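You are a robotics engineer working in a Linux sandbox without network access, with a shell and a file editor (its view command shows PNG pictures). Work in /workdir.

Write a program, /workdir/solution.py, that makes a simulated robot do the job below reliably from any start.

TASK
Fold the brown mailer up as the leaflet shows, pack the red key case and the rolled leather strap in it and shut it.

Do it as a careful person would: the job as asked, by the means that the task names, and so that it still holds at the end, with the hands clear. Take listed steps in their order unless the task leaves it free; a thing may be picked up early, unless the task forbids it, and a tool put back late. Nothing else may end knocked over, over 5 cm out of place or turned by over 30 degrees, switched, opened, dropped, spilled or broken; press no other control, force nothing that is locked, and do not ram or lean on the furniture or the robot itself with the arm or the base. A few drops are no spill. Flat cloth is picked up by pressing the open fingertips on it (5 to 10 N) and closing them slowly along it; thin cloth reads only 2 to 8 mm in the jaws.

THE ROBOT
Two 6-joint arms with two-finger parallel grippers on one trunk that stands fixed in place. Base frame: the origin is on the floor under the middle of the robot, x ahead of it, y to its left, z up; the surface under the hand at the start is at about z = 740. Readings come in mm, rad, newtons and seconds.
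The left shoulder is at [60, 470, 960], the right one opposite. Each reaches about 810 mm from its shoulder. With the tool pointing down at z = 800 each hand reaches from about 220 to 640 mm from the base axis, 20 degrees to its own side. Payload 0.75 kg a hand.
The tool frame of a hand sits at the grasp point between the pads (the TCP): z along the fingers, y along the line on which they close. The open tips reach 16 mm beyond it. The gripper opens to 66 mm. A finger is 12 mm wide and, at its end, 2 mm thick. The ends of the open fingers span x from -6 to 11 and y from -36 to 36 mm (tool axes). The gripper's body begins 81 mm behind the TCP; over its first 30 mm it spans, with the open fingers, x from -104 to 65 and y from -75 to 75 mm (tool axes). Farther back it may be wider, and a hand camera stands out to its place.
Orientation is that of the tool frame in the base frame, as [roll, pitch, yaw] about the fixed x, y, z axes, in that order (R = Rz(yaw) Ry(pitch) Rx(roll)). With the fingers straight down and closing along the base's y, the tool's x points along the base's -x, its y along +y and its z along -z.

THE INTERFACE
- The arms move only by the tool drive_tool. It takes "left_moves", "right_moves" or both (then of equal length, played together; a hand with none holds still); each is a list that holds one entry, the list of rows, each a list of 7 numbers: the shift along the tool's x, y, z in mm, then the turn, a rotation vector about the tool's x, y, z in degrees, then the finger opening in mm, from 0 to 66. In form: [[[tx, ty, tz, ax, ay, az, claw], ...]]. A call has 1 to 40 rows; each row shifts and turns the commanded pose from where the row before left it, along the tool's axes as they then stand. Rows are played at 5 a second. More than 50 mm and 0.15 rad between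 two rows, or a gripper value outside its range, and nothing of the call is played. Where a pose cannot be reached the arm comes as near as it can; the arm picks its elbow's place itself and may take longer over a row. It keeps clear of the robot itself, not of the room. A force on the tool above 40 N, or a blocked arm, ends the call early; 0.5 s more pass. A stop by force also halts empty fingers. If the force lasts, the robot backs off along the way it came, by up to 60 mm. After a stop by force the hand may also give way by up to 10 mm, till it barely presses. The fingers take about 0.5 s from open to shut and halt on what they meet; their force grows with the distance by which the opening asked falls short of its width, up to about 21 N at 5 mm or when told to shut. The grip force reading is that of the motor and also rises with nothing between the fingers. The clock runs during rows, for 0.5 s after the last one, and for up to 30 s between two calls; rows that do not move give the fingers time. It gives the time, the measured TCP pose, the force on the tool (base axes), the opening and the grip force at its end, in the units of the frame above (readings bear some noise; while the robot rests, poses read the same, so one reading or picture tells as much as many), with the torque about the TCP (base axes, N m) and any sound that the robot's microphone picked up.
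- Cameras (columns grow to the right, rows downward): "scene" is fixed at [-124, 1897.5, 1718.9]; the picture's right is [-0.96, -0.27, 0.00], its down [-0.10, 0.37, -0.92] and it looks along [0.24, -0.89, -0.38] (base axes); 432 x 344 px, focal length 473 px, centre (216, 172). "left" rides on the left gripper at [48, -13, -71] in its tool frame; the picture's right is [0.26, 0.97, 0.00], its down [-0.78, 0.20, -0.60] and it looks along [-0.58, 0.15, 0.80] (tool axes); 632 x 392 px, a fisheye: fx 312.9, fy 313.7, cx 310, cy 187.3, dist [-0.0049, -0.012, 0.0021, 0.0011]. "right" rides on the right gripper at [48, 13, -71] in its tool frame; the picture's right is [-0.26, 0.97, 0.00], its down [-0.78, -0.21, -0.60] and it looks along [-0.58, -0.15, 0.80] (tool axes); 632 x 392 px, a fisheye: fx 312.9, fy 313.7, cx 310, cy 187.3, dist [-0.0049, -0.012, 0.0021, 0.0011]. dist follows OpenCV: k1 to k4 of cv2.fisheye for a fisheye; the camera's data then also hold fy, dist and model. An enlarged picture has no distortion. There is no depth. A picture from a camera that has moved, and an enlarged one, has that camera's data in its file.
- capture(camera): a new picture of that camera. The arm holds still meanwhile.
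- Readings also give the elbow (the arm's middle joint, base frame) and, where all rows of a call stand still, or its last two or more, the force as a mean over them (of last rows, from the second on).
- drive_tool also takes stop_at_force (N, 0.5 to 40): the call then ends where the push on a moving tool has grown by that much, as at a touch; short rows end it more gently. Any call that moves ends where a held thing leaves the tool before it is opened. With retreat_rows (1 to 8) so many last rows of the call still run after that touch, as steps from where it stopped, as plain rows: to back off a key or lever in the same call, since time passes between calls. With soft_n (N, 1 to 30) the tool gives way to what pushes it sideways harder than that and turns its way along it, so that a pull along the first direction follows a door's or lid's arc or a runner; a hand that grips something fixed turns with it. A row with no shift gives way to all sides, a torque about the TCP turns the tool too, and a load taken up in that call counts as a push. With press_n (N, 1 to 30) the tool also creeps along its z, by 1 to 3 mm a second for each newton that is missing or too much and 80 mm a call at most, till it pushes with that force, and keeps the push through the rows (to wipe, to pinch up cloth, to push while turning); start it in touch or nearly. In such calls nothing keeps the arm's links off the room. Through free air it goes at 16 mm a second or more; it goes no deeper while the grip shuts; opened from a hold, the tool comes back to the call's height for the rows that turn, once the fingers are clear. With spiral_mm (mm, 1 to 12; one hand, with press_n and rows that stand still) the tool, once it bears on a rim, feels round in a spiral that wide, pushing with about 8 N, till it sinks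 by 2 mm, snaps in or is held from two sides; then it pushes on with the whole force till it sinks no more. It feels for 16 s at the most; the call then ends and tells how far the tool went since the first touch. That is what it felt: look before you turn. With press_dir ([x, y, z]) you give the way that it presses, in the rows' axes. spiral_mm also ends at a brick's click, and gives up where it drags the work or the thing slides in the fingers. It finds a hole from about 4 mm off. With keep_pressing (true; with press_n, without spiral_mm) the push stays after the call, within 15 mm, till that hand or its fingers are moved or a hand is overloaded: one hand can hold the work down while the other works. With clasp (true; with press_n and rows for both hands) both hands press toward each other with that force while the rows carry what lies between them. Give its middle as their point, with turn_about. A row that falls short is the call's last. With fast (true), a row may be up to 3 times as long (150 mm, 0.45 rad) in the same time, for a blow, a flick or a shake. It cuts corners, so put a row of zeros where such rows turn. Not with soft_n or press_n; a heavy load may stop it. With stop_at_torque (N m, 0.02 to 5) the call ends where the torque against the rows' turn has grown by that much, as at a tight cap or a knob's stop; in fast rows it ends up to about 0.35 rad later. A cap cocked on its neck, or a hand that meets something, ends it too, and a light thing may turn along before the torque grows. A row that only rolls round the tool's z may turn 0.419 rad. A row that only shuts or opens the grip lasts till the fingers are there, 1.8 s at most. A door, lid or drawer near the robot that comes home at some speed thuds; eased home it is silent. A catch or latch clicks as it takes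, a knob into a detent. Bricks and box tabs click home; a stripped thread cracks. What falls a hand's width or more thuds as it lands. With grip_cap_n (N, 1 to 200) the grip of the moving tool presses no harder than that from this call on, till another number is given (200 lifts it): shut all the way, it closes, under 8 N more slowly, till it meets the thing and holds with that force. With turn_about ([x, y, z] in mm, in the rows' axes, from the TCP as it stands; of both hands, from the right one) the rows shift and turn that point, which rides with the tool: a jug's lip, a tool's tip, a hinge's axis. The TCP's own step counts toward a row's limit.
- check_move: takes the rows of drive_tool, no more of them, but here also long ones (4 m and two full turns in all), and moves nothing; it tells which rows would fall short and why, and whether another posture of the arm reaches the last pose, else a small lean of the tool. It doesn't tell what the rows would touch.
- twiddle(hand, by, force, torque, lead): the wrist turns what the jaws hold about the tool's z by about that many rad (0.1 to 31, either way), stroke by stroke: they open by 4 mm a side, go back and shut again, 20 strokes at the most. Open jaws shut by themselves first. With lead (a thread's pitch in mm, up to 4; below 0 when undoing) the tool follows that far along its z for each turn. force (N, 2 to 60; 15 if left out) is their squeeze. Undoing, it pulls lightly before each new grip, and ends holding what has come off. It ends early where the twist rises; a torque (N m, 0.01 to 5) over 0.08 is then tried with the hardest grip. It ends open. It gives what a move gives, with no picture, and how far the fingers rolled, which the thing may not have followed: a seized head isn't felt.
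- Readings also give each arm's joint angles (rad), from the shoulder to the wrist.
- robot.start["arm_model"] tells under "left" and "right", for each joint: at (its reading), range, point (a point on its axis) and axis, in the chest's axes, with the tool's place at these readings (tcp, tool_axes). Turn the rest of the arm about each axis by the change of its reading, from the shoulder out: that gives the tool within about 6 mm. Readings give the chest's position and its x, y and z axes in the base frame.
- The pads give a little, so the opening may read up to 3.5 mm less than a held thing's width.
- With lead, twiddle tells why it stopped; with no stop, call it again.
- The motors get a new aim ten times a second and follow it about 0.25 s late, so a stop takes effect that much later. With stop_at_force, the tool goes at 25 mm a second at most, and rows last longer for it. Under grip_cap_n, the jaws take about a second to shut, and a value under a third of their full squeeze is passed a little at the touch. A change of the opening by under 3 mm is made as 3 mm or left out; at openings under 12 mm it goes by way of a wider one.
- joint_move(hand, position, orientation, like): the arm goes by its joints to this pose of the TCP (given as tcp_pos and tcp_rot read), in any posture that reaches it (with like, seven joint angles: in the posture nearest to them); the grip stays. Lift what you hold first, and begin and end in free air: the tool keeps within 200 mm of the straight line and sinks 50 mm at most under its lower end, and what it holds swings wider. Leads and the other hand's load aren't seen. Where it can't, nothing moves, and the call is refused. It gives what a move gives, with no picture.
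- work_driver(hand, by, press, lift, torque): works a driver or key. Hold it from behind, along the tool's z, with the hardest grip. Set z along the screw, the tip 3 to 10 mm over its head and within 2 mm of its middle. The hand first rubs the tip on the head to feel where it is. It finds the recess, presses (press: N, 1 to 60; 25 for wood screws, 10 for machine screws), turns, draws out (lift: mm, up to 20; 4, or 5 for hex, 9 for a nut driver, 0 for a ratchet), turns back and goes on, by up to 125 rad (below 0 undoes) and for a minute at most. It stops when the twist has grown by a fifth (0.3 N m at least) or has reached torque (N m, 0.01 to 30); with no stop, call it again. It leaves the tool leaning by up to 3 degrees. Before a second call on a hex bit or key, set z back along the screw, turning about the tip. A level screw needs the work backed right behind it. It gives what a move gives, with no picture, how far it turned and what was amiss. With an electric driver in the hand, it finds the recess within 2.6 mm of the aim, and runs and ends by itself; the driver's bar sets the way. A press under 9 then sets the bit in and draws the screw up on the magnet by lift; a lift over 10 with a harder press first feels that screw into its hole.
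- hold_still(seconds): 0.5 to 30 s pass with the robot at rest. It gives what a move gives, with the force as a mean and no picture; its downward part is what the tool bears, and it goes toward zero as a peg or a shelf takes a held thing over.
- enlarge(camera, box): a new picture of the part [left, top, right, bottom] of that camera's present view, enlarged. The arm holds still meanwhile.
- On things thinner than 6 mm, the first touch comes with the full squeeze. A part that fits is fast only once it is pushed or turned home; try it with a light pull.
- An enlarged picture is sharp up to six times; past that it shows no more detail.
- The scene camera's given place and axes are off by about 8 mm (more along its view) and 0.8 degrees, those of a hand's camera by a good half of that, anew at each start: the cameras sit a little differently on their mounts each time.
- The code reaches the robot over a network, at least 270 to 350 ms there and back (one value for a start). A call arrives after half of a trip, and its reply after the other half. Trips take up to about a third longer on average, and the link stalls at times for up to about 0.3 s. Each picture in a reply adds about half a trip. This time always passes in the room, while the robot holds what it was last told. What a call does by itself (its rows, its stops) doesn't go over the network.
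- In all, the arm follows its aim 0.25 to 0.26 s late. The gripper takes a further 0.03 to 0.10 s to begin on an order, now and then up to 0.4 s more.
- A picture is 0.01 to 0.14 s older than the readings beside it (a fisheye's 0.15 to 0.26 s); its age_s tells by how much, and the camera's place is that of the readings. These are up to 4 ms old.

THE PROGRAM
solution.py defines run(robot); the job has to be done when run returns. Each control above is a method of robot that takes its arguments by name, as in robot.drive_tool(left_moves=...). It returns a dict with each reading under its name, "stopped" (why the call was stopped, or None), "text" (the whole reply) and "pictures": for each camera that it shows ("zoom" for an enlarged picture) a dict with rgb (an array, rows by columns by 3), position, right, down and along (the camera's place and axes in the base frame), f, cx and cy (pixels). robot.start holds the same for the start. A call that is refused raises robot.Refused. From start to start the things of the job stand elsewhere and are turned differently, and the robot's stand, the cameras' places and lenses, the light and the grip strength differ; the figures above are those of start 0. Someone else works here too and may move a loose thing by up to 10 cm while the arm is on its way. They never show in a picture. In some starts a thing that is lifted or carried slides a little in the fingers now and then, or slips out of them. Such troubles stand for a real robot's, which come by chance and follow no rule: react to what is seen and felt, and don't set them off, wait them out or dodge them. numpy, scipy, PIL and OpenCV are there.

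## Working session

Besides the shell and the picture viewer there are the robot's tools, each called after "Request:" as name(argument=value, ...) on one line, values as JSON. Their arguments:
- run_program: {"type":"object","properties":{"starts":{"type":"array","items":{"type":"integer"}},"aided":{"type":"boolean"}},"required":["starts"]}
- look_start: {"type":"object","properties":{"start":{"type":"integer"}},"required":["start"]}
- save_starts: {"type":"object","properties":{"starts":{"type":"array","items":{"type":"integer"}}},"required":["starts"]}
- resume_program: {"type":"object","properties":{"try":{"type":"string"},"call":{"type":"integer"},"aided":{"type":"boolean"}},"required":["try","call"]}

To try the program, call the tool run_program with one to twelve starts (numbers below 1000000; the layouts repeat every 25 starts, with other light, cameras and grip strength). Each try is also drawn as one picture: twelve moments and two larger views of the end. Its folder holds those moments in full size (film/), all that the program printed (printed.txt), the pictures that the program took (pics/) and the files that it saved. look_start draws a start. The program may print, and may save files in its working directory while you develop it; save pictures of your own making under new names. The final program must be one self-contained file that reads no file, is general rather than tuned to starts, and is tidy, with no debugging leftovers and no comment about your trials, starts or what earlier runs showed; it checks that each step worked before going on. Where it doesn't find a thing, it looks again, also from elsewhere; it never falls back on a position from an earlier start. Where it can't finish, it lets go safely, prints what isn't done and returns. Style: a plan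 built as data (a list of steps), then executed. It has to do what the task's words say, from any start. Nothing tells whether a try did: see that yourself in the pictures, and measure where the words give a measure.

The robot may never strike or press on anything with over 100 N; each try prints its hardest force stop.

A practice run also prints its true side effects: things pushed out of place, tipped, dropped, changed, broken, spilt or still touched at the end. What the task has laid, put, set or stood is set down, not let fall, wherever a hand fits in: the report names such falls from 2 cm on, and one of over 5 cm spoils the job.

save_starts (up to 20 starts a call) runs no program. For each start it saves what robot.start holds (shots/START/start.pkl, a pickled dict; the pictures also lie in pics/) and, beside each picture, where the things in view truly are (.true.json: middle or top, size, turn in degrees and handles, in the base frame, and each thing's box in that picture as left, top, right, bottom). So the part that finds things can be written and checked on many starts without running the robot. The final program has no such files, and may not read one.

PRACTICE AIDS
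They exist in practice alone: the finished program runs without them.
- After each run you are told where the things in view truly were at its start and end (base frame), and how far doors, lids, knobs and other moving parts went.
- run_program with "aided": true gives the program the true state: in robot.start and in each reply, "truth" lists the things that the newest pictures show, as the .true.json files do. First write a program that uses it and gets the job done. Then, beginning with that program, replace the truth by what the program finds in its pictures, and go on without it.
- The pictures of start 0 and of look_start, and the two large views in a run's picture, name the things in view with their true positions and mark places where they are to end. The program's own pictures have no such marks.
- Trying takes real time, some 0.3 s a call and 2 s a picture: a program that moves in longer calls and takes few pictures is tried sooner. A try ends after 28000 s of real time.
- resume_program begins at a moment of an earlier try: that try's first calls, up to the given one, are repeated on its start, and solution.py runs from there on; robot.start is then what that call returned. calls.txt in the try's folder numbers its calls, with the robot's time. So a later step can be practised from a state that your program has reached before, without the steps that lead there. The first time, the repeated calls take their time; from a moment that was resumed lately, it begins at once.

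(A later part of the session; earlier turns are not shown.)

Request:
run_program(starts=[25,26,27,28,29,30,31,32,38,40,41,42], aided=true)

```text
start 25: the program ran to its end; ended at 1007 s after 441 calls; force stops 0; side effects: none; picture: runs/069_start25/film.png
truly, at the start (base frame, mm): brown mailer middle [321.0, -48.0, 741.0], turned -89.0 degrees; red key case middle [351.0, -379.0, 748.0], turned 94.0 degrees; brown mailer inside top [325.0, -48.0, 743.0], turned -89.0 degrees; rolled leather strap middle [370.0, 283.0, 751.0], turned -90.0 degrees; brown mailer left outer wall middle [318.0, 72.0, 741.0], turned to -0.0 degrees (shut 90.0, open 0.0); brown mailer left wall top middle [318.0, 107.0, 741.0], turned to 0.0 degrees (shut 90.0, open 0.0); brown mailer left inner wall middle [317.0, 141.0, 741.0], turned to 0.0 degrees (shut 90.0, open 0.0); brown mailer left back ear middle [403.0, 62.0, 741.0], turned to 0.0 degrees (shut 90.0, open 0.0); brown mailer left front ear middle [234.0, 59.0, 741.0], turned to -0.0 degrees (shut 90.0, open 0.0); brown mailer back wall middle [406.0, -47.0, 741.0], turned to -0.0 degrees (shut 90.0, open 0.0); brown mailer left lid wing middle [488.0, 55.0, 741.0], turned to 0.0 degrees (shut 90.0, open 0.0); brown mailer front wall middle [235.0, -50.0, 741.0], turned to 0.0 degrees (shut 90.0, open 0.0); brown mailer lid middle [490.0, -45.0, 741.0], turned to -0.0 degrees (shut 90.0, open 0.0); brown mailer right inner wall middle [324.0, -237.0, 741.0], turned to 0.0 degrees (shut 90.0, open 0.0); brown mailer right wall top middle [323.0, -203.0, 741.0], turned to 0.0 degrees (shut 90.0, open 0.0); brown mailer right outer wall middle [323.0, -168.0, 741.0], turned to -0.0 degrees (shut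 90.0, open 0.0)
truly, at the end (base frame, mm): brown mailer right wall top middle [363.0, -99.0, 804.0], turned to 93.4 degrees (shut 90.0, open 0.0); brown mailer left wall top middle [373.0, 71.0, 804.0], turned to 92.1 degrees (shut 90.0, open 0.0); brown mailer right outer wall middle [363.0, -103.0, 773.0], turned to 89.6 degrees (shut 90.0, open 0.0); brown mailer right lid wing middle [364.0, -90.0, 780.0], turned to 92.5 degrees (shut 90.0, open 0.0); brown mailer right inner wall middle [363.0, -96.0, 773.0], turned to 86.0 degrees (shut 90.0, open 0.0); brown mailer left outer wall middle [373.0, 74.0, 773.0], turned to 89.6 degrees (shut 90.0, open 0.0); brown mailer left lid wing middle [374.0, 62.0, 780.0], turned to 91.7 degrees (shut 90.0, open 0.0); brown mailer left inner wall middle [373.0, 67.0, 773.0], turned to 87.2 degrees (shut 90.0, open 0.0); brown mailer lid middle [368.0, -14.0, 803.0], turned to 90.9 degrees (shut 90.0, open 0.0); brown mailer front wall middle [314.0, -11.0, 773.0], turned to 89.3 degrees (shut 90.0, open 0.0)
truly, parts that move: brown mailer left outer wall turns from 90 (shut) to 0 (open) degrees: -0 at the start, -0 to 90.6 on the way, 89.6 at the end; brown mailer left wall top turns from 90 (shut) to 0 (open) degrees: 0 at the start, 0 to 94.2 on the way, 92.1 at the end; brown mailer left inner wall turns from 90 (shut) to 0 (open) degrees: 0 at the start, 0 to 110.7 on the way, 87.2 at the end; brown mailer left back ear turns from 90 (shut) to 0 (open) degrees: 0 at the start, -37 to 172 on the way, 89.5 at the end; brown mailer left front ear turns from 90 (shut) to 0 (open) degrees: -0 at the start, -36.7 to 172 on the way, 89.5 at the end; brown mailer back wall turns from 90 (shut) to 0 (open) degrees: -0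 at the start, -0 to 150 on the way, 91 at the end; brown mailer left lid wing turns from 90 (shut) to 0 (open) degrees: 0 at the start, -12.1 to 172 on the way, 91.7 at the end; brown mailer front wall turns from 90 (shut) to 0 (open) degrees: 0 at the start, 0 to 150.1 on the way, 89.3 at the end
all done 1006

start 26: the program ran to its end; ended at 735 s after 330 calls; force stops 0; side effects: none; picture: runs/069_start26/film.png
truly, at the start (base frame, mm): brown mailer middle [312.0, -113.0, 741.0], turned -57.0 degrees; red key case middle [308.0, -436.0, 748.0], turned -81.0 degrees; brown mailer inside top [315.0, -111.0, 743.0], turned -57.0 degrees; rolled leather strap middle [320.0, 283.0, 751.0], turned -90.0 degrees; brown mailer right inner wall middle [415.0, -272.0, 741.0], turned to 0.0 degrees (shut 90.0, open 0.0); brown mailer left back ear middle [323.0, 24.0, 741.0], turned to 0.0 degrees (shut 90.0, open 0.0); brown mailer left lid wing middle [400.0, 63.0, 741.0], turned to 0.0 degrees (shut 90.0, open 0.0); brown mailer right wall top middle [396.0, -243.0, 741.0], turned to 0.0 degrees (shut 90.0, open 0.0); brown mailer right outer wall middle [377.0, -214.0, 741.0], turned to -0.0 degrees (shut 90.0, open 0.0); brown mailer left outer wall middle [247.0, -12.0, 741.0], turned to -0.0 degrees (shut 90.0, open 0.0); brown mailer left wall top middle [228.0, 17.0, 741.0], turned to 0.0 degrees (shut 90.0, open 0.0); brown mailer left inner wall middle [209.0, 46.0, 741.0], turned to 0.0 degrees (shut 90.0, open 0.0); brown mailer back wall middle [384.0, -67.0, 741.0], turned to -0.0 degrees (shut 90.0, open 0.0); brown mailer lid middle [454.0, -21.0, 741.0], turned to -0.0 degrees (shut 90.0, open 0.0); brown mailer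 right front ear middle [301.0, -250.0, 741.0], turned to -0.0 degrees (shut 90.0, open 0.0); brown mailer right back ear middle [442.0, -159.0, 741.0], turned to 0.0 degrees (shut 90.0, open 0.0)
truly, at the end (base frame, mm): brown mailer middle [362.0, 0.0, 741.0], turned -89.0 degrees; red key case middle [308.0, -436.0, 748.0], turned -81.0 degrees; brown mailer inside top [366.0, 0.0, 743.0], turned -89.0 degrees; rolled leather strap middle [320.0, 283.0, 751.0], turned -90.0 degrees; brown mailer left wall top middle [360.0, 127.0, 794.0], turned to 43.0 degrees (shut 90.0, open 0.0); brown mailer left inner wall middle [361.0, 97.0, 807.0], turned to 68.6 degrees (shut 90.0, open 0.0); brown mailer left front ear middle [325.0, 86.0, 775.0], turned to 85.6 degrees (shut 90.0, open 0.0); brown mailer right front ear middle [328.0, -84.0, 775.0], turned to 94.0 degrees (shut 90.0, open 0.0); brown mailer left lid wing middle [437.0, 102.0, 855.0], turned to 1.0 degrees (shut 90.0, open 0.0); brown mailer right inner wall middle [366.0, -189.0, 742.0], turned to -0.1 degrees (shut 90.0, open 0.0); brown mailer left outer wall middle [361.0, 108.0, 766.0], turned to 51.7 degrees (shut 90.0, open 0.0); brown mailer right lid wing middle [440.0, -99.0, 855.0], turned to 0.8 degrees (shut 90.0, open 0.0); brown mailer right wall top middle [365.0, -155.0, 742.0], turned to -0.1 degrees (shut 90.0, open 0.0); brown mailer right outer wall middle [365.0, -120.0, 742.0], turned to 0.3 degrees (shut 90.0, open 0.0); brown mailer left back ear middle [398.0, 86.0, 776.0], turned to 89.5 degrees (shut 90.0, open 0.0); brown mailer right back ear middle [401.0, -82.0, 776.0], turned to 94.4 degrees (shut 90.0, open 0.0)
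truly, parts that move: brown mailer right inner wall turns from 90 (shut) to 0 (open) degrees: 0 at the start, -0.1 to 0 on the way, -0.1 at the end; brown mailer left back ear turns from 90 (shut) to 0 (open) degrees: 0 at the start, -37.1 to 172 on the way, 89.5 at the end; brown mailer left lid wing turns from 90 (shut) to 0 (open) degrees: 0 at the start, 0 to 1.3 on the way, 1 at the end; brown mailer right wall top turns from 90 (shut) to 0 (open) degrees: 0 at the start, -0.1 to 0 on the way, -0.1 at the end; brown mailer right outer wall turns from 90 (shut) to 0 (open) degrees: -0 at the start, -0 to 5 on the way, 0.3 at the end; brown mailer left outer wall turns from 90 (shut) to 0 (open) degrees: -0 at the start, -0 to 90.5 on the way, 51.7 at the end; brown mailer left wall top turns from 90 (shut) to 0 (open) degrees: 0 at the start, -0.1 to 78.8 on the way, 43 at the end; brown mailer left inner wall turns from 90 (shut) to 0 (open) degrees: 0 at the start, 0 to 115.1 on the way, 68.6 at the end
  after s8 {'left outer': 56, 'left top': 7}
  after s8 {'left outer': 54, 'left top': 11}
  after s8 {'left outer': 51, 'left top': 44}
  after s8 {'left outer': 51, 'left top': 43}
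  let go at s8 330
GAVE UP at 8 cannot roll the left side over its ears

start 27: the program ran to its end; ended at 979 s after 437 calls; force stops 0; side effects: none; picture: runs/069_start27/film.png
truly, at the start (base frame, mm): brown mailer middle [348.0, -114.0, 741.0], turned -110.0 degrees; red key case middle [342.0, -438.0, 748.0], turned 87.0 degrees; brown mailer inside top [352.0, -115.0, 743.0], turned -110.0 degrees; rolled leather strap middle [370.0, 283.0, 751.0], turned -90.0 degrees; brown mailer left inner wall middle [414.0, 63.0, 741.0], turned to 0.0 degrees (shut 90.0, open 0.0); brown mailer left wall top middle [402.0, 31.0, 741.0], turned to 0.0 degrees (shut 90.0, open 0.0); brown mailer left front ear middle [307.0, 17.0, 741.0], turned to -0.0 degrees (shut 90.0, open 0.0); brown mailer left outer wall middle [390.0, -2.0, 741.0], turned to -0.0 degrees (shut 90.0, open 0.0); brown mailer right back ear middle [389.0, -245.0, 741.0], turned to 0.0 degrees (shut 90.0, open 0.0); brown mailer right lid wing middle [472.0, -267.0, 741.0], turned to 0.0 degrees (shut 90.0, open 0.0); brown mailer right outer wall middle [306.0, -226.0, 741.0], turned to -0.0 degrees (shut 90.0, open 0.0); brown mailer right wall top middle [294.0, -259.0, 741.0], turned to 0.0 degrees (shut 90.0, open 0.0); brown mailer left back ear middle [465.0, -41.0, 741.0], turned to 0.0 degrees (shut 90.0, open 0.0); brown mailer right inner wall middle [282.0, -291.0, 741.0], turned to 0.0 degrees (shut 90.0, open 0.0); brown mailer back wall middle [428.0, -144.0, 741.0], turned to -0.0 degrees (shut 90.0, open 0.0); brown mailer front wall middle [268.0, -84.0, 741.0], turned to 0.0 degrees (shut 90.0, open 0.0)
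truly, at the end (base frame, mm): brown mailer right wall top middle [381.0, -101.0, 804.0], turned to 93.3 degrees (shut 90.0, open 0.0); brown mailer left wall top middle [385.0, 69.0, 804.0], turned to 92.0 degrees (shut 90.0, open 0.0); brown mailer right outer wall middle [381.0, -104.0, 773.0], turned to 89.6 degrees (shut 90.0, open 0.0); brown mailer right lid wing middle [383.0, -91.0, 779.0], turned to 93.2 degrees (shut 90.0, open 0.0); brown mailer right inner wall middle [381.0, -97.0, 773.0], turned to 86.0 degrees (shut 90.0, open 0.0); brown mailer left outer wall middle [385.0, 73.0, 773.0], turned to 89.6 degrees (shut 90.0, open 0.0); brown mailer left lid wing middle [386.0, 60.0, 779.0], turned to 92.6 degrees (shut 90.0, open 0.0); brown mailer left inner wall middle [385.0, 66.0, 773.0], turned to 87.4 degrees (shut 90.0, open 0.0); brown mailer lid middle [384.0, -16.0, 802.0], turned to 91.4 degrees (shut 90.0, open 0.0); brown mailer front wall middle [329.0, -14.0, 773.0], turned to 89.3 degrees (shut 90.0, open 0.0); brown mailer back wall middle [437.0, -17.0, 773.0], turned to 91.1 degrees (shut 90.0, open 0.0)
truly, parts that move: brown mailer left inner wall turns from 90 (shut) to 0 (open) degrees: 0 at the start, 0 to 112.4 on the way, 87.4 at the end; brown mailer left wall top turns from 90 (shut) to 0 (open) degrees: 0 at the start, 0 to 94.2 on the way, 92 at the end; brown mailer left front ear turns from 90 (shut) to 0 (open) degrees: -0 at the start, -37 to 172 on the way, 89.5 at the end; brown mailer left outer wall turns from 90 (shut) to 0 (open) degrees: -0 at the start, -0 to 90.5 on the way, 89.6 at the end; brown mailer right back ear turns from 90 (shut) to 0 (open) degrees: 0 at the start, -37.2 to 172 on the way, 89.5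 at the end; brown mailer right lid wing turns from 90 (shut) to 0 (open) degrees: 0 at the start, 0 to 172 on the way, 93.2 at the end; brown mailer right outer wall turns from 90 (shut) to 0 (open) degrees: -0 at the start, -0 to 90.5 on the way, 89.6 at the end; brown mailer right wall top turns from 90 (shut) to 0 (open) degrees: 0 at the start, 0 to 99.3 on the way, 93.3 at the end
all done 978

start 28: the program ran to its end; ended at 1017 s after 447 calls; force stops 0; side effects: none; picture: runs/069_start28/film.png
truly, at the start (base frame, mm): brown mailer middle [330.0, -109.0, 741.0], turned -59.0 degrees; red key case middle [357.0, -441.0, 748.0], turned 80.0 degrees; brown mailer inside top [333.0, -107.0, 743.0], turned -59.0 degrees; rolled leather strap middle [370.0, 283.0, 751.0], turned -90.0 degrees; brown mailer left back ear middle [347.0, 28.0, 741.0], turned to 0.0 degrees (shut 90.0, open 0.0); brown mailer left lid wing middle [425.0, 64.0, 741.0], turned to 0.0 degrees (shut 90.0, open 0.0); brown mailer left outer wall middle [269.0, -5.0, 741.0], turned to -0.0 degrees (shut 90.0, open 0.0); brown mailer left wall top middle [251.0, 25.0, 741.0], turned to 0.0 degrees (shut 90.0, open 0.0); brown mailer left inner wall middle [234.0, 54.0, 741.0], turned to 0.0 degrees (shut 90.0, open 0.0); brown mailer right front ear middle [313.0, -245.0, 741.0], turned to -0.0 degrees (shut 90.0, open 0.0); brown mailer right outer wall middle [391.0, -212.0, 741.0], turned to -0.0 degrees (shut 90.0, open 0.0); brown mailer right wall top middle [409.0, -242.0, 741.0], turned to 0.0 degrees (shut 90.0, open 0.0); brown mailer back wall middle [404.0, -65.0, 741.0], turned to -0.0 degrees (shut 90.0, open 0.0); brown mailer right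 inner wall middle [426.0, -272.0, 741.0], turned to 0.0 degrees (shut 90.0, open 0.0); brown mailer lid middle [476.0, -22.0, 741.0], turned to -0.0 degrees (shut 90.0, open 0.0); brown mailer front wall middle [257.0, -152.0, 741.0], turned to 0.0 degrees (shut 90.0, open 0.0)
truly, at the end (base frame, mm): brown mailer right wall top middle [372.0, -106.0, 804.0], turned to 93.3 degrees (shut 90.0, open 0.0); brown mailer left wall top middle [382.0, 64.0, 804.0], turned to 92.5 degrees (shut 90.0, open 0.0); brown mailer right outer wall middle [372.0, -109.0, 773.0], turned to 89.6 degrees (shut 90.0, open 0.0); brown mailer right lid wing middle [374.0, -97.0, 779.0], turned to 92.6 degrees (shut 90.0, open 0.0); brown mailer right inner wall middle [372.0, -102.0, 773.0], turned to 86.0 degrees (shut 90.0, open 0.0); brown mailer left outer wall middle [382.0, 68.0, 773.0], turned to 89.6 degrees (shut 90.0, open 0.0); brown mailer left lid wing middle [382.0, 55.0, 779.0], turned to 93.4 degrees (shut 90.0, open 0.0); brown mailer left inner wall middle [381.0, 61.0, 773.0], turned to 86.9 degrees (shut 90.0, open 0.0); brown mailer lid middle [377.0, -21.0, 802.0], turned to 91.3 degrees (shut 90.0, open 0.0); brown mailer front wall middle [322.0, -18.0, 773.0], turned to 89.2 degrees (shut 90.0, open 0.0)
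truly, parts that move: brown mailer left back ear turns from 90 (shut) to 0 (open) degrees: 0 at the start, -36.7 to 172 on the way, 89.5 at the end; brown mailer left lid wing turns from 90 (shut) to 0 (open) degrees: 0 at the start, -9.8 to 172 on the way, 93.4 at the end; brown mailer left outer wall turns from 90 (shut) to 0 (open) degrees: -0 at the start, -0 to 90.5 on the way, 89.6 at the end; brown mailer left wall top turns from 90 (shut) to 0 (open) degrees: 0 at the start, 0 to 94.2 on the way, 92.5 at the end; brown mailer left inner wall turns from 90 (shut) to 0 (open) degrees: 0 at the start, 0 to 111.6 on the way, 86.9 at the end; brown mailer right front ear turns from 90 (shut) to 0 (open) degrees: -0 at the start, -37 to 172 on the way, 89.5 at the end; brown mailer right outer wall turns from 90 (shut) to 0 (open) degrees: -0 at the start, -0 to 90.5 on the way, 89.6 at the end; brown mailer right wall top turns from 90 (shut) to 0 (open) degrees: 0 at the start, -0.1 to 99.2 on the way, 93.3 at the end
all done 1016

start 29: the program ran to its end; ended at 723 s after 328 calls; force stops 0; side effects: none; picture: runs/069_start29/film.png
truly, at the start (base frame, mm): brown mailer middle [367.0, -119.0, 741.0], turned -107.0 degrees; red key case middle [349.0, -371.0, 748.0], turned -9.0 degrees; brown mailer inside top [370.0, -120.0, 743.0], turned -107.0 degrees; rolled leather strap middle [370.0, 283.0, 751.0], turned -90.0 degrees; brown mailer right back ear middle [416.0, -247.0, 741.0], turned to 0.0 degrees (shut 90.0, open 0.0); brown mailer right wall top middle [322.0, -267.0, 741.0], turned to 0.0 degrees (shut 90.0, open 0.0); brown mailer right inner wall middle [312.0, -300.0, 741.0], turned to 0.0 degrees (shut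 90.0, open 0.0); brown mailer right outer wall middle [332.0, -234.0, 741.0], turned to -0.0 degrees (shut 90.0, open 0.0); brown mailer right lid wing middle [500.0, -263.0, 741.0], turned to 0.0 degrees (shut 90.0, open 0.0); brown mailer left inner wall middle [421.0, 63.0, 741.0], turned to 0.0 degrees (shut 90.0, open 0.0); brown mailer left front ear middle [317.0, 10.0, 741.0], turned to -0.0 degrees (shut 90.0, open 0.0); brown mailer left wall top middle [411.0, 30.0, 741.0], turned to 0.0 degrees (shut 90.0, open 0.0); brown mailer left outer wall middle [401.0, -4.0, 741.0], turned to -0.0 degrees (shut 90.0, open 0.0); brown mailer back wall middle [449.0, -143.0, 741.0], turned to -0.0 degrees (shut 90.0, open 0.0); brown mailer right front ear middle [255.0, -199.0, 741.0], turned to -0.0 degrees (shut 90.0, open 0.0); brown mailer lid middle [529.0, -167.0, 741.0], turned to -0.0 degrees (shut 90.0, open 0.0)
truly, at the end (base frame, mm): brown mailer middle [379.0, -12.0, 741.0], turned -91.0 degrees; red key case middle [349.0, -371.0, 748.0], turned -9.0 degrees; brown mailer inside top [383.0, -12.0, 743.0], turned -91.0 degrees; rolled leather strap middle [370.0, 283.0, 751.0], turned -90.0 degrees; brown mailer left wall top middle [382.0, 115.0, 794.0], turned to 42.5 degrees (shut 90.0, open 0.0); brown mailer left inner wall middle [381.0, 85.0, 807.0], turned to 69.2 degrees (shut 90.0, open 0.0); brown mailer left front ear middle [345.0, 75.0, 775.0], turned to 85.4 degrees (shut 90.0, open 0.0); brown mailer right front ear middle [342.0, -96.0, 775.0], turned to 92.5 degrees (shut 90.0, open 0.0); brown mailer right inner wall middle [376.0, -201.0, 743.0], turned to 0.3 degrees (shut 90.0, open 0.0); brown mailer right lid wing middle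 [454.0, -114.0, 855.0], turned to 0.7 degrees (shut 90.0, open 0.0); brown mailer left lid wing middle [458.0, 87.0, 855.0], turned to 1.1 degrees (shut 90.0, open 0.0); brown mailer left outer wall middle [381.0, 96.0, 766.0], turned to 51.4 degrees (shut 90.0, open 0.0); brown mailer right wall top middle [377.0, -167.0, 742.0], turned to 0.4 degrees (shut 90.0, open 0.0); brown mailer right outer wall middle [377.0, -132.0, 742.0], turned to 0.6 degrees (shut 90.0, open 0.0); brown mailer left back ear middle [418.0, 72.0, 776.0], turned to 89.5 degrees (shut 90.0, open 0.0); brown mailer right back ear middle [415.0, -97.0, 776.0], turned to 92.8 degrees (shut 90.0, open 0.0)
truly, parts that move: brown mailer right back ear turns from 90 (shut) to 0 (open) degrees: 0 at the start, -36.8 to 172 on the way, 92.8 at the end; brown mailer right wall top turns from 90 (shut) to 0 (open) degrees: 0 at the start, 0 to 0.4 on the way, 0.4 at the end; brown mailer right inner wall turns from 90 (shut) to 0 (open) degrees: 0 at the start, 0 to 0.3 on the way, 0.3 at the end; brown mailer right outer wall turns from 90 (shut) to 0 (open) degrees: -0 at the start, -0 to 5 on the way, 0.6 at the end; brown mailer right lid wing turns from 90 (shut) to 0 (open) degrees: 0 at the start, 0 to 0.9 on the way, 0.7 at the end; brown mailer left inner wall turns from 90 (shut) to 0 (open) degrees: 0 at the start, 0 to 116.2 on the way, 69.2 at the end; brown mailer left front ear turns from 90 (shut) to 0 (open) degrees: -0 at the start, -37.4 to 172 on the way, 85.4 at the end; brown mailer left wall top turns from 90 (shut) to 0 (open) degrees: 0 at the start, 0 to 78.8 on the way, 42.5 at the end
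  after s8 {'left outer': 51, 'left top': 9}
  after s8 {'left outer': 53, 'left top': 40}
  after s8 {'left outer': 53, 'left top': 41}
  after s8 {'left outer': 53, 'left top': 42}
  let go at s8 328
GAVE UP at 8 cannot roll the left side over its ears

start 30: the program ran to its end; ended at 993 s after 434 calls; force stops 0; side effects: none; picture: runs/069_start30/film.png
truly, at the start (base frame, mm): brown mailer middle [310.0, -104.0, 741.0], turned -97.0 degrees; red key case middle [397.0, -346.0, 748.0], turned 103.0 degrees; brown mailer inside top [314.0, -105.0, 743.0], turned -97.0 degrees; rolled leather strap middle [370.0, 283.0, 751.0], turned -90.0 degrees; brown mailer left front ear middle [241.0, 15.0, 741.0], turned to -0.0 degrees (shut 90.0, open 0.0); brown mailer left outer wall middle [326.0, 15.0, 741.0], turned to -0.0 degrees (shut 90.0, open 0.0); brown mailer left wall top middle [330.0, 50.0, 741.0], turned to 0.0 degrees (shut 90.0, open 0.0); brown mailer right back ear middle [380.0, -223.0, 741.0], turned to 0.0 degrees (shut 90.0, open 0.0); brown mailer left inner wall middle [335.0, 84.0, 741.0], turned to 0.0 degrees (shut 90.0, open 0.0); brown mailer right outer wall middle [295.0, -223.0, 741.0], turned to -0.0 degrees (shut 90.0, open 0.0); brown mailer right wall top middle [291.0, -258.0, 741.0], turned to 0.0 degrees (shut 90.0, open 0.0); brown mailer right inner wall middle [286.0, -292.0, 741.0], turned to 0.0 degrees (shut 90.0, open 0.0); brown mailer right lid wing middle [466.0, -225.0, 741.0], turned to 0.0 degrees (shut 90.0, open 0.0); brown mailer back wall middle [395.0, -115.0, 741.0], turned to -0.0 degrees (shut 90.0, open 0.0); brown mailer left back ear middle [408.0, -7.0, 741.0],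 turned to 0.0 degrees (shut 90.0, open 0.0); brown mailer front wall middle [226.0, -93.0, 741.0], turned to 0.0 degrees (shut 90.0, open 0.0)
truly, at the end (base frame, mm): brown mailer right wall top middle [377.0, -95.0, 804.0], turned to 93.2 degrees (shut 90.0, open 0.0); brown mailer left wall top middle [380.0, 75.0, 804.0], turned to 92.5 degrees (shut 90.0, open 0.0); brown mailer right outer wall middle [377.0, -99.0, 773.0], turned to 89.6 degrees (shut 90.0, open 0.0); brown mailer right lid wing middle [378.0, -86.0, 779.0], turned to 92.3 degrees (shut 90.0, open 0.0); brown mailer right inner wall middle [377.0, -92.0, 773.0], turned to 86.2 degrees (shut 90.0, open 0.0); brown mailer left outer wall middle [380.0, 78.0, 773.0], turned to 89.6 degrees (shut 90.0, open 0.0); brown mailer left lid wing middle [381.0, 66.0, 779.0], turned to 92.6 degrees (shut 90.0, open 0.0); brown mailer left inner wall middle [380.0, 71.0, 773.0], turned to 86.8 degrees (shut 90.0, open 0.0); brown mailer lid middle [379.0, -10.0, 802.0], turned to 91.4 degrees (shut 90.0, open 0.0); brown mailer front wall middle [324.0, -9.0, 773.0], turned to 89.2 degrees (shut 90.0, open 0.0)
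truly, parts that move: brown mailer left front ear turns from 90 (shut) to 0 (open) degrees: -0 at the start, -37.5 to 172 on the way, 89.5 at the end; brown mailer left outer wall turns from 90 (shut) to 0 (open) degrees: -0 at the start, -0 to 90.5 on the way, 89.6 at the end; brown mailer left wall top turns from 90 (shut) to 0 (open) degrees: 0 at the start, 0 to 94.2 on the way, 92.5 at the end; brown mailer right back ear turns from 90 (shut) to 0 (open) degrees: 0 at the start, -37.3 to 172 on the way, 89.5 at the end; brown mailer left inner wall turns from 90 (shut) to 0 (open) degrees: 0 at the start, 0 to 110.8 on the way, 86.8 at the end; brown mailer right outer wall turns from 90 (shut) to 0 (open) degrees: -0 at the start, -0 to 90.5 on the way, 89.6 at the end; brown mailer right wall top turns from 90 (shut) to 0 (open) degrees: 0 at the start, 0 to 99 on the way, 93.2 at the end; brown mailer right inner wall turns from 90 (shut) to 0 (open) degrees: 0 at the start, 0 to 111.8 on the way, 86.2 at the end
all done 991

start 31: the program ran to its end; ended at 1028 s after 455 calls; force stops 0; side effects: none; picture: runs/069_start31/film.png
truly, at the start (base frame, mm): brown mailer middle [361.0, -91.0, 741.0], turned -105.0 degrees; red key case middle [373.0, -435.0, 748.0], turned 72.0 degrees; brown mailer inside top [365.0, -92.0, 743.0], turned -105.0 degrees; rolled leather strap middle [370.0, 283.0, 751.0], turned -90.0 degrees; brown mailer right outer wall middle [330.0, -207.0, 741.0], turned to -0.0 degrees (shut 90.0, open 0.0); brown mailer right wall top middle [320.0, -240.0, 741.0], turned to 0.0 degrees (shut 90.0, open 0.0); brown mailer right back ear middle [414.0, -218.0, 741.0], turned to 0.0 degrees (shut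 90.0, open 0.0); brown mailer right inner wall middle [312.0, -274.0, 741.0], turned to 0.0 degrees (shut 90.0, open 0.0); brown mailer right front ear middle [251.0, -174.0, 741.0], turned to -0.0 degrees (shut 90.0, open 0.0); brown mailer left front ear middle [308.0, 36.0, 741.0], turned to -0.0 degrees (shut 90.0, open 0.0); brown mailer left wall top middle [401.0, 59.0, 741.0], turned to 0.0 degrees (shut 90.0, open 0.0); brown mailer left outer wall middle [392.0, 25.0, 741.0], turned to -0.0 degrees (shut 90.0, open 0.0); brown mailer back wall middle [443.0, -113.0, 741.0], turned to -0.0 degrees (shut 90.0, open 0.0); brown mailer left inner wall middle [410.0, 92.0, 741.0], turned to 0.0 degrees (shut 90.0, open 0.0); brown mailer right lid wing middle [498.0, -232.0, 741.0], turned to 0.0 degrees (shut 90.0, open 0.0); brown mailer front wall middle [279.0, -69.0, 741.0], turned to 0.0 degrees (shut 90.0, open 0.0)
truly, at the end (base frame, mm): brown mailer right wall top middle [383.0, -91.0, 804.0], turned to 93.3 degrees (shut 90.0, open 0.0); brown mailer left wall top middle [377.0, 79.0, 804.0], turned to 92.5 degrees (shut 90.0, open 0.0); brown mailer right outer wall middle [384.0, -94.0, 773.0], turned to 89.6 degrees (shut 90.0, open 0.0); brown mailer left outer wall middle [377.0, 83.0, 773.0], turned to 89.6 degrees (shut 90.0, open 0.0); brown mailer right lid wing middle [384.0, -81.0, 779.0], turned to 93.2 degrees (shut 90.0, open 0.0); brown mailer left lid wing middle [379.0, 70.0, 779.0], turned to 93.3 degrees (shut 90.0, open 0.0); brown mailer right inner wall middle [383.0, -87.0, 773.0], turned to 86.0 degrees (shut 90.0, open 0.0); brown mailer left inner wall middle [377.0, 76.0, 773.0], turned to 86.9 degrees (shut 90.0, open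 0.0); brown mailer front wall middle [326.0, -8.0, 773.0], turned to 89.3 degrees (shut 90.0, open 0.0); brown mailer lid middle [381.0, -6.0, 802.0], turned to 91.2 degrees (shut 90.0, open 0.0)
truly, parts that move: brown mailer right outer wall turns from 90 (shut) to 0 (open) degrees: -0 at the start, -0 to 90.5 on the way, 89.6 at the end; brown mailer right wall top turns from 90 (shut) to 0 (open) degrees: 0 at the start, 0 to 99.1 on the way, 93.3 at the end; brown mailer right back ear turns from 90 (shut) to 0 (open) degrees: 0 at the start, -36.9 to 172 on the way, 89.5 at the end; brown mailer right inner wall turns from 90 (shut) to 0 (open) degrees: 0 at the start, 0 to 108.3 on the way, 86 at the end; brown mailer right front ear turns from 90 (shut) to 0 (open) degrees: -0 at the start, -36.8 to 172 on the way, 89.5 at the end; brown mailer left front ear turns from 90 (shut) to 0 (open) degrees: -0 at the start, -37.2 to 172 on the way, 89.5 at the end; brown mailer left wall top turns from 90 (shut) to 0 (open) degrees: 0 at the start, 0 to 94.2 on the way, 92.5 at the end; brown mailer left outer wall turns from 90 (shut) to 0 (open) degrees: -0 at the start, -0 to 90.5 on the way, 89.6 at the end
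all done 1026

start 32: the program ran to its end; ended at 1055 s after 470 calls; force stops 0; side effects: none; picture: runs/069_start32/film.png
truly, at the start (base frame, mm): brown mailer middle [345.0, -129.0, 741.0], turned -123.0 degrees; red key case middle [355.0, -436.0, 748.0], turned 169.0 degrees; brown mailer inside top [348.0, -131.0, 743.0], turned -123.0 degrees; rolled leather strap middle [370.0, 283.0, 751.0], turned -90.0 degrees; brown mailer left front ear middle [335.0, 8.0, 741.0], turned to -0.0 degrees (shut 90.0, open 0.0); brown mailer left outer wall middle [411.0, -29.0, 741.0], turned to -0.0 degrees (shut 90.0, open 0.0); brown mailer left wall top middle [430.0, 0.0, 741.0], turned to 0.0 degrees (shut 90.0, open 0.0); brown mailer left inner wall middle [449.0, 29.0, 741.0], turned to 0.0 degrees (shut 90.0, open 0.0); brown mailer front wall middle [274.0, -82.0, 741.0], turned to 0.0 degrees (shut 90.0, open 0.0); brown mailer left back ear middle [475.0, -85.0, 741.0], turned to 0.0 degrees (shut 90.0, open 0.0); brown mailer back wall middle [417.0, -176.0, 741.0], turned to -0.0 degrees (shut 90.0, open 0.0); brown mailer right lid wing middle [432.0, -306.0, 741.0], turned to 0.0 degrees (shut 90.0, open 0.0); brown mailer right back ear middle [356.0, -266.0, 741.0], turned to 0.0 degrees (shut 90.0, open 0.0); brown mailer right front ear middle [215.0, -174.0, 741.0], turned to -0.0 degrees (shut 90.0, open 0.0); brown mailer left lid wing middle [542.0, -139.0, 741.0], turned to 0.0 degrees (shut 90.0, open 0.0); brown mailer right outer wall middle [279.0, -229.0, 741.0], turned to -0.0 degrees (shut 90.0, open 0.0)
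truly, at the end (base frame, mm): brown mailer right wall top middle [374.0, -101.0, 804.0], turned to 93.2 degrees (shut 90.0, open 0.0); brown mailer left wall top middle [376.0, 69.0, 804.0], turned to 92.3 degrees (shut 90.0, open 0.0); brown mailer right outer wall middle [374.0, -104.0, 773.0], turned to 89.6 degrees (shut 90.0, open 0.0); brown mailer right lid wing middle [375.0, -91.0, 779.0], turned to 93.3 degrees (shut 90.0, open 0.0); brown mailer right inner wall middle [374.0, -97.0, 773.0], turned to 86.1 degrees (shut 90.0, open 0.0); brown mailer left outer wall middle [376.0, 73.0, 773.0], turned to 89.6 degrees (shut 90.0, open 0.0); brown mailer left lid wing middle [377.0, 60.0, 779.0], turned to 92.8 degrees (shut 90.0, open 0.0); brown mailer left inner wall middle [376.0, 66.0, 773.0], turned to 87.0 degrees (shut 90.0, open 0.0); brown mailer lid middle [375.0, -16.0, 802.0], turned to 91.4 degrees (shut 90.0, open 0.0); brown mailer front wall middle [320.0, -15.0, 773.0], turned to 89.3 degrees (shut 90.0, open 0.0)
truly, parts that move: brown mailer left front ear turns from 90 (shut) to 0 (open) degrees: -0 at the start, -37.2 to 172 on the way, 89.5 at the end; brown mailer left outer wall turns from 90 (shut) to 0 (open) degrees: -0 at the start, -0 to 90.5 on the way, 89.6 at the end; brown mailer left wall top turns from 90 (shut) to 0 (open) degrees: 0 at the start, 0 to 94.2 on the way, 92.3 at the end; brown mailer left inner wall turns from 90 (shut) to 0 (open) degrees: 0 at the start, 0 to 111.2 on the way, 87 at the end; brown mailer front wall turns from 90 (shut) to 0 (open) degrees: 0 at the start, 0 to 150.1 on the way, 89.3 at the end; brown mailer left back ear turns from 90 (shut) to 0 (open) degrees: 0 at the start, -37.5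 to 172 on the way, 89.5 at the end; brown mailer back wall turns from 90 (shut) to 0 (open) degrees: -0 at the start, -0 to 149.9 on the way, 91.1 at the end; brown mailer right lid wing turns from 90 (shut) to 0 (open) degrees: 0 at the start, 0 to 172 on the way, 93.3 at the end
  after s0 {'left back ear': 8}
all done 1053

start 38: the program ran to its end; ended at 1007 s after 439 calls; force stops 0; side effects: none; picture: runs/069_start38/film.png
truly, at the start (base frame, mm): brown mailer middle [320.0, -93.0, 741.0], turned -85.0 degrees; red key case middle [383.0, -434.0, 748.0], turned 19.0 degrees; brown mailer inside top [324.0, -93.0, 743.0], turned -85.0 degrees; rolled leather strap middle [370.0, 283.0, 751.0], turned -90.0 degrees; brown mailer left back ear middle [393.0, 23.0, 741.0], turned to 0.0 degrees (shut 90.0, open 0.0); brown mailer left outer wall middle [308.0, 27.0, 741.0], turned to -0.0 degrees (shut 90.0, open 0.0); brown mailer left wall top middle [305.0, 61.0, 741.0], turned to 0.0 degrees (shut 90.0, open 0.0); brown mailer left inner wall middle [302.0, 95.0, 741.0], turned to 0.0 degrees (shut 90.0, open 0.0); brown mailer right inner wall middle [337.0, -281.0, 741.0], turned to 0.0 degrees (shut 90.0, open 0.0); brown mailer back wall middle [405.0, -85.0, 741.0], turned to -0.0 degrees (shut 90.0, open 0.0); brown mailer left lid wing middle [479.0, 23.0, 741.0], turned to 0.0 degrees (shut 90.0, open 0.0); brown mailer left front ear middle [226.0, 7.0, 741.0], turned to -0.0 degrees (shut 90.0, open 0.0); brown mailer right wall top middle [334.0, -247.0, 741.0], turned to 0.0 degrees (shut 90.0, open 0.0); brown mailer right back ear middle [414.0, -193.0, 741.0], turned to 0.0 degrees (shut 90.0, open 0.0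); brown mailer lid middle [488.0, -77.0, 741.0], turned to -0.0 degrees (shut 90.0, open 0.0); brown mailer right outer wall middle [331.0, -212.0, 741.0], turned to -0.0 degrees (shut 90.0, open 0.0)
truly, at the end (base frame, mm): brown mailer right wall top middle [376.0, -94.0, 804.0], turned to 93.3 degrees (shut 90.0, open 0.0); brown mailer left wall top middle [382.0, 76.0, 804.0], turned to 92.5 degrees (shut 90.0, open 0.0); brown mailer right outer wall middle [376.0, -97.0, 773.0], turned to 89.6 degrees (shut 90.0, open 0.0); brown mailer right lid wing middle [377.0, -84.0, 779.0], turned to 92.9 degrees (shut 90.0, open 0.0); brown mailer right inner wall middle [376.0, -90.0, 773.0], turned to 86.0 degrees (shut 90.0, open 0.0); brown mailer left outer wall middle [382.0, 80.0, 773.0], turned to 89.6 degrees (shut 90.0, open 0.0); brown mailer left lid wing middle [383.0, 67.0, 779.0], turned to 92.5 degrees (shut 90.0, open 0.0); brown mailer left inner wall middle [382.0, 73.0, 773.0], turned to 86.9 degrees (shut 90.0, open 0.0); brown mailer lid middle [379.0, -9.0, 802.0], turned to 91.4 degrees (shut 90.0, open 0.0); brown mailer front wall middle [325.0, -7.0, 773.0], turned to 89.2 degrees (shut 90.0, open 0.0)
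truly, parts that move: brown mailer left back ear turns from 90 (shut) to 0 (open) degrees: 0 at the start, -37 to 172 on the way, 89.5 at the end; brown mailer left outer wall turns from 90 (shut) to 0 (open) degrees: -0 at the start, -0 to 90.5 on the way, 89.6 at the end; brown mailer left wall top turns from 90 (shut) to 0 (open) degrees: 0 at the start, 0 to 94.2 on the way, 92.5 at the end; brown mailer left inner wall turns from 90 (shut) to 0 (open) degrees: 0 at the start, 0 to 110.9 on the way, 86.9 at the end; brown mailer right inner wall turns from 90 (shut) to 0 (open) degrees: 0 at the start, 0 to 107.9 on the way, 86 at the end; brown mailer back wall turns from 90 (shut) to 0 (open) degrees: -0 at the start, -0.1 to 150.1 on the way, 91.2 at the end; brown mailer left lid wing turns from 90 (shut) to 0 (open) degrees: 0 at the start, -12.9 to 172 on the way, 92.5 at the end; brown mailer left front ear turns from 90 (shut) to 0 (open) degrees: -0 at the start, -37.5 to 172 on the way, 89.5 at the end
all done 1006

start 40: the program ran to its end; ended at 1086 s after 489 calls; force stops 0; side effects: none; picture: runs/069_start40/film.png
truly, at the start (base frame, mm): brown mailer middle [375.0, -94.0, 741.0], turned -119.0 degrees; red key case middle [396.0, -429.0, 748.0], turned 41.0 degrees; brown mailer inside top [378.0, -96.0, 743.0], turned -119.0 degrees; rolled leather strap middle [420.0, 283.0, 751.0], turned -90.0 degrees; brown mailer right lid wing middle [474.0, -264.0, 741.0], turned to 0.0 degrees (shut 90.0, open 0.0); brown mailer left front ear middle [354.0, 42.0, 741.0], turned to -0.0 degrees (shut 90.0, open 0.0); brown mailer front wall middle [300.0, -53.0, 741.0], turned to 0.0 degrees (shut 90.0, open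 0.0); brown mailer right back ear middle [395.0, -230.0, 741.0], turned to 0.0 degrees (shut 90.0, open 0.0); brown mailer left outer wall middle [433.0, 11.0, 741.0], turned to -0.0 degrees (shut 90.0, open 0.0); brown mailer right inner wall middle [283.0, -259.0, 741.0], turned to 0.0 degrees (shut 90.0, open 0.0); brown mailer right wall top middle [299.0, -229.0, 741.0], turned to 0.0 degrees (shut 90.0, open 0.0); brown mailer left wall top middle [450.0, 41.0, 741.0], turned to 0.0 degrees (shut 90.0, open 0.0); brown mailer right outer wall middle [316.0, -199.0, 741.0], turned to -0.0 degrees (shut 90.0, open 0.0); brown mailer lid middle [523.0, -177.0, 741.0], turned to -0.0 degrees (shut 90.0, open 0.0); brown mailer left inner wall middle [467.0, 71.0, 741.0], turned to 0.0 degrees (shut 90.0, open 0.0); brown mailer right front ear middle [248.0, -148.0, 741.0], turned to -0.0 degrees (shut 90.0, open 0.0)
truly, at the end (base frame, mm): brown mailer right wall top middle [371.0, -89.0, 804.0], turned to 93.2 degrees (shut 90.0, open 0.0); brown mailer left wall top middle [377.0, 81.0, 804.0], turned to 92.4 degrees (shut 90.0, open 0.0); brown mailer right outer wall middle [371.0, -93.0, 773.0], turned to 89.6 degrees (shut 90.0, open 0.0); brown mailer right lid wing middle [373.0, -80.0, 780.0], turned to 92.3 degrees (shut 90.0, open 0.0); brown mailer right inner wall middle [371.0, -86.0, 773.0], turned to 86.2 degrees (shut 90.0, open 0.0); brown mailer left outer wall middle [377.0, 84.0, 773.0], turned to 89.6 degrees (shut 90.0, open 0.0); brown mailer left lid wing middle [377.0, 72.0, 780.0], turned to 92.6 degrees (shut 90.0, open 0.0); brown mailer left inner wall middle [377.0, 77.0, 773.0], turned to 87.0 degrees (shut 90.0, open 0.0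); brown mailer lid middle [374.0, -4.0, 803.0], turned to 90.5 degrees (shut 90.0, open 0.0); brown mailer front wall middle [320.0, -3.0, 773.0], turned to 89.3 degrees (shut 90.0, open 0.0)
truly, parts that move: brown mailer right lid wing turns from 90 (shut) to 0 (open) degrees: 0 at the start, 0 to 172 on the way, 92.3 at the end; brown mailer left front ear turns from 90 (shut) to 0 (open) degrees: -0 at the start, -37.1 to 172 on the way, 89.5 at the end; brown mailer front wall turns from 90 (shut) to 0 (open) degrees: 0 at the start, 0 to 150.2 on the way, 89.3 at the end; brown mailer right back ear turns from 90 (shut) to 0 (open) degrees: 0 at the start, -37 to 172 on the way, 89.5 at the end; brown mailer left outer wall turns from 90 (shut) to 0 (open) degrees: -0 at the start, -0 to 90.5 on the way, 89.6 at the end; brown mailer right inner wall turns from 90 (shut) to 0 (open) degrees: 0 at the start, 0 to 109.3 on the way, 86.2 at the end; brown mailer right wall top turns from 90 (shut) to 0 (open) degrees: 0 at the start, 0 to 99.3 on the way, 93.2 at the end; brown mailer left wall top turns from 90 (shut) to 0 (open) degrees: 0 at the start, 0 to 94.1 on the way, 92.4 at the end
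  after q0 {'yaw': -8}
  after s1 {'right back ear': 3}
pack the key case: the key case is not where it was
  let go at s12 351
  after s12 {'key case': 0}
all done 1085

start 41: the program ran to its end; ended at 780 s after 353 calls; force stops 0; side effects: none; picture: runs/069_start41/film.png
truly, at the start (base frame, mm): brown mailer middle [367.0, -99.0, 741.0], turned -127.0 degrees; red key case middle [331.0, -417.0, 748.0], turned 5.0 degrees; brown mailer inside top [370.0, -101.0, 743.0], turned -127.0 degrees; rolled leather strap middle [370.0, 283.0, 751.0], turned -90.0 degrees; brown mailer left front ear middle [364.0, 39.0, 741.0], turned to -0.0 degrees (shut 90.0, open 0.0); brown mailer front wall middle [299.0, -48.0, 741.0], turned to 0.0 degrees (shut 90.0, open 0.0); brown mailer left outer wall middle [439.0, -2.0, 741.0], turned to -0.0 degrees (shut 90.0, open 0.0); brown mailer right lid wing middle [444.0, -280.0, 741.0], turned to 0.0 degrees (shut 90.0, open 0.0); brown mailer left wall top middle [459.0, 25.0, 741.0], turned to 0.0 degrees (shut 90.0, open 0.0); brown mailer left inner wall middle [480.0, 53.0, 741.0], turned to 0.0 degrees (shut 90.0, open 0.0); brown mailer right back ear middle [370.0, -236.0, 741.0], turned to 0.0 degrees (shut 90.0, open 0.0); brown mailer tuck flap middle [568.0, -248.0, 741.0], turned to -0.0 degrees (shut 90.0, open 0.0); brown mailer left back ear middle [500.0, -62.0, 741.0], turned to 0.0 degrees (shut 90.0, open 0.0); brown mailer lid middle [503.0, -200.0, 741.0], turned to -0.0 degrees (shut 90.0, open 0.0); brown mailer back wall middle [436.0, -150.0, 741.0], turned to -0.0 degrees (shut 90.0, open 0.0); brown mailer right front ear middle [235.0, -136.0, 741.0], turned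 to -0.0 degrees (shut 90.0, open 0.0)
truly, at the end (base frame, mm): brown mailer middle [375.0, -18.0, 741.0], turned -91.0 degrees; red key case middle [330.0, -415.0, 748.0], turned 4.0 degrees; brown mailer inside top [379.0, -18.0, 743.0], turned -91.0 degrees; rolled leather strap middle [370.0, 283.0, 751.0], turned -90.0 degrees; brown mailer left lid wing middle [432.0, 81.0, 857.0], turned to 1.4 degrees (shut 90.0, open 0.0); brown mailer left wall top middle [377.0, 67.0, 804.0], turned to 92.7 degrees (shut 90.0, open 0.0); brown mailer left front ear middle [346.0, 68.0, 772.0], turned to 89.5 degrees (shut 90.0, open 0.0); brown mailer left outer wall middle [377.0, 71.0, 773.0], turned to 89.6 degrees (shut 90.0, open 0.0); brown mailer left inner wall middle [377.0, 64.0, 773.0], turned to 86.7 degrees (shut 90.0, open 0.0); brown mailer tuck flap middle [432.0, -19.0, 937.0], turned to -0.0 degrees (shut 90.0, open 0.0); brown mailer right outer wall middle [374.0, -106.0, 773.0], turned to 89.6 degrees (shut 90.0, open 0.0); brown mailer right wall top middle [374.0, -103.0, 804.0], turned to 93.6 degrees (shut 90.0, open 0.0); brown mailer front wall middle [321.0, -17.0, 773.0], turned to 89.3 degrees (shut 90.0, open 0.0); brown mailer right lid wing middle [429.0, -119.0, 857.0], turned to 0.9 degrees (shut 90.0, open 0.0); brown mailer lid middle [431.0, -19.0, 857.0], turned to -0.7 degrees (shut 90.0, open 0.0); brown mailer right inner wall middle [374.0, -99.0, 773.0], turned to 85.8 degrees (shut 90.0, open 0.0)
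truly, parts that move: brown mailer left front ear turns from 90 (shut) to 0 (open) degrees: -0 at the start, -38.1 to 172 on the way, 89.5 at the end; brown mailer front wall turns from 90 (shut) to 0 (open) degrees: 0 at the start, 0 to 150.3 on the way, 89.3 at the end; brown mailer left outer wall turns from 90 (shut) to 0 (open) degrees: -0 at the start, -0 to 90.5 on the way, 89.6 at the end; brown mailer right lid wing turns from 90 (shut) to 0 (open) degrees: 0 at the start, 0 to 1.1 on the way, 0.9 at the end; brown mailer left wall top turns from 90 (shut) to 0 (open) degrees: 0 at the start, 0 to 94.2 on the way, 92.7 at the end; brown mailer left inner wall turns from 90 (shut) to 0 (open) degrees: 0 at the start, 0 to 111.2 on the way, 86.7 at the end; brown mailer right back ear turns from 90 (shut) to 0 (open) degrees: 0 at the start, -37.2 to 172 on the way, 89.5 at the end; brown mailer tuck flap turns from 90 (shut) to 0 (open) degrees: -0 at the start, -0 to -0 on the way, -0 at the end
  after s0 {'left back ear': 8}
pack the key case: the right hand cannot reach [ 330. -416.  787.], joints [  12.   13.   62.   -6.   10. -175.]
  let go at s12 344
letting go: the right hand cannot reach [ 323. -418.  758.], joints [  12.   20.   70. -196.   -4.   15.]
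letting go: the right hand cannot reach [ 323. -418.  758.], joints [  12.   20.   70. -196.   -4.   15.]
letting go: the right hand cannot reach [ 323. -418.  758.], joints [  12.   20.   70. -196.   -4.   15.]
  let go at s12 347
letting go: the arm was stopped: out of reach
letting go: the arm was stopped: out of reach
letting go: the arm was stopped: out of reach
GAVE UP at 12 the arm was stopped: out of reach

start 42: the program ran to its end; ended at 990 s after 425 calls; force stops 0; side effects: none; picture: runs/069_start42/film.png
truly, at the start (base frame, mm): brown mailer middle [402.0, -122.0, 741.0], turned -109.0 degrees; red key case middle [422.0, -403.0, 748.0], turned -108.0 degrees; brown mailer inside top [406.0, -124.0, 743.0], turned -109.0 degrees; rolled leather strap middle [420.0, 283.0, 751.0], turned -90.0 degrees; brown mailer left front ear middle [358.0, 8.0, 741.0], turned to -0.0 degrees (shut 90.0, open 0.0); brown mailer left outer wall middle [441.0, -9.0, 741.0], turned to -0.0 degrees (shut 90.0, open 0.0); brown mailer left wall top middle [453.0, 24.0, 741.0], turned to 0.0 degrees (shut 90.0, open 0.0); brown mailer left inner wall middle [464.0, 57.0, 741.0], turned to 0.0 degrees (shut 90.0, open 0.0); brown mailer front wall middle [322.0, -94.0, 741.0], turned to 0.0 degrees (shut 90.0, open 0.0); brown mailer right wall top middle [352.0, -269.0, 741.0], turned to 0.0 degrees (shut 90.0, open 0.0); brown mailer right outer wall middle [363.0, -236.0, 741.0], turned to -0.0 degrees (shut 90.0, open 0.0); brown mailer right inner wall middle [341.0, -301.0, 741.0], turned to 0.0 degrees (shut 90.0, open 0.0); brown mailer left back ear middle [517.0, -47.0, 741.0], turned to 0.0 degrees (shut 90.0, open 0.0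); brown mailer right back ear middle [446.0, -252.0, 741.0], turned to 0.0 degrees (shut 90.0, open 0.0); brown mailer right front ear middle [287.0, -198.0, 741.0], turned to -0.0 degrees (shut 90.0, open 0.0); brown mailer back wall middle [483.0, -150.0, 741.0], turned to -0.0 degrees (shut 90.0, open 0.0)
truly, at the end (base frame, mm): brown mailer right wall top middle [377.0, -99.0, 804.0], turned to 93.3 degrees (shut 90.0, open 0.0); brown mailer left wall top middle [374.0, 72.0, 804.0], turned to 92.5 degrees (shut 90.0, open 0.0); brown mailer right outer wall middle [377.0, -102.0, 773.0], turned to 89.6 degrees (shut 90.0, open 0.0); brown mailer left outer wall middle [374.0, 75.0, 773.0], turned to 89.6 degrees (shut 90.0, open 0.0); brown mailer right lid wing middle [378.0, -90.0, 779.0], turned to 92.5 degrees (shut 90.0, open 0.0); brown mailer right inner wall middle [377.0, -95.0, 773.0], turned to 86.0 degrees (shut 90.0, open 0.0); brown mailer left lid wing middle [375.0, 62.0, 779.0], turned to 92.3 degrees (shut 90.0, open 0.0); brown mailer left inner wall middle [374.0, 68.0, 773.0], turned to 86.9 degrees (shut 90.0, open 0.0); brown mailer front wall middle [321.0, -15.0, 773.0], turned to 89.3 degrees (shut 90.0, open 0.0); brown mailer lid middle [376.0, -14.0, 802.0], turned to 91.2 degrees (shut 90.0, open 0.0)
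truly, parts that move: brown mailer left front ear turns from 90 (shut) to 0 (open) degrees: -0 at the start, -37.5 to 172 on the way, 89.5 at the end; brown mailer left outer wall turns from 90 (shut) to 0 (open) degrees: -0 at the start, -0 to 90.5 on the way, 89.6 at the end; brown mailer left wall top turns from 90 (shut) to 0 (open) degrees: 0 at the start, 0 to 94.2 on the way, 92.5 at the end; brown mailer left inner wall turns from 90 (shut) to 0 (open) degrees: 0 at the start, 0 to 111.1 on the way, 86.9 at the end; brown mailer front wall turns from 90 (shut) to 0 (open) degrees: 0 at the start, -0.3 to 150.2 on the way, 89.3 at the end; brown mailer right wall top turns from 90 (shut) to 0 (open) degrees: 0 at the start, 0 to 99 on the way, 93.3 at the end; brown mailer right outer wall turns from 90 (shut) to 0 (open) degrees: -0 at the start, -0 to 90.5 on the way, 89.6 at the end; brown mailer right inner wall turns from 90 (shut) to 0 (open) degrees: 0 at the start, 0 to 107.6 on the way, 86 at the end
all done 989
```

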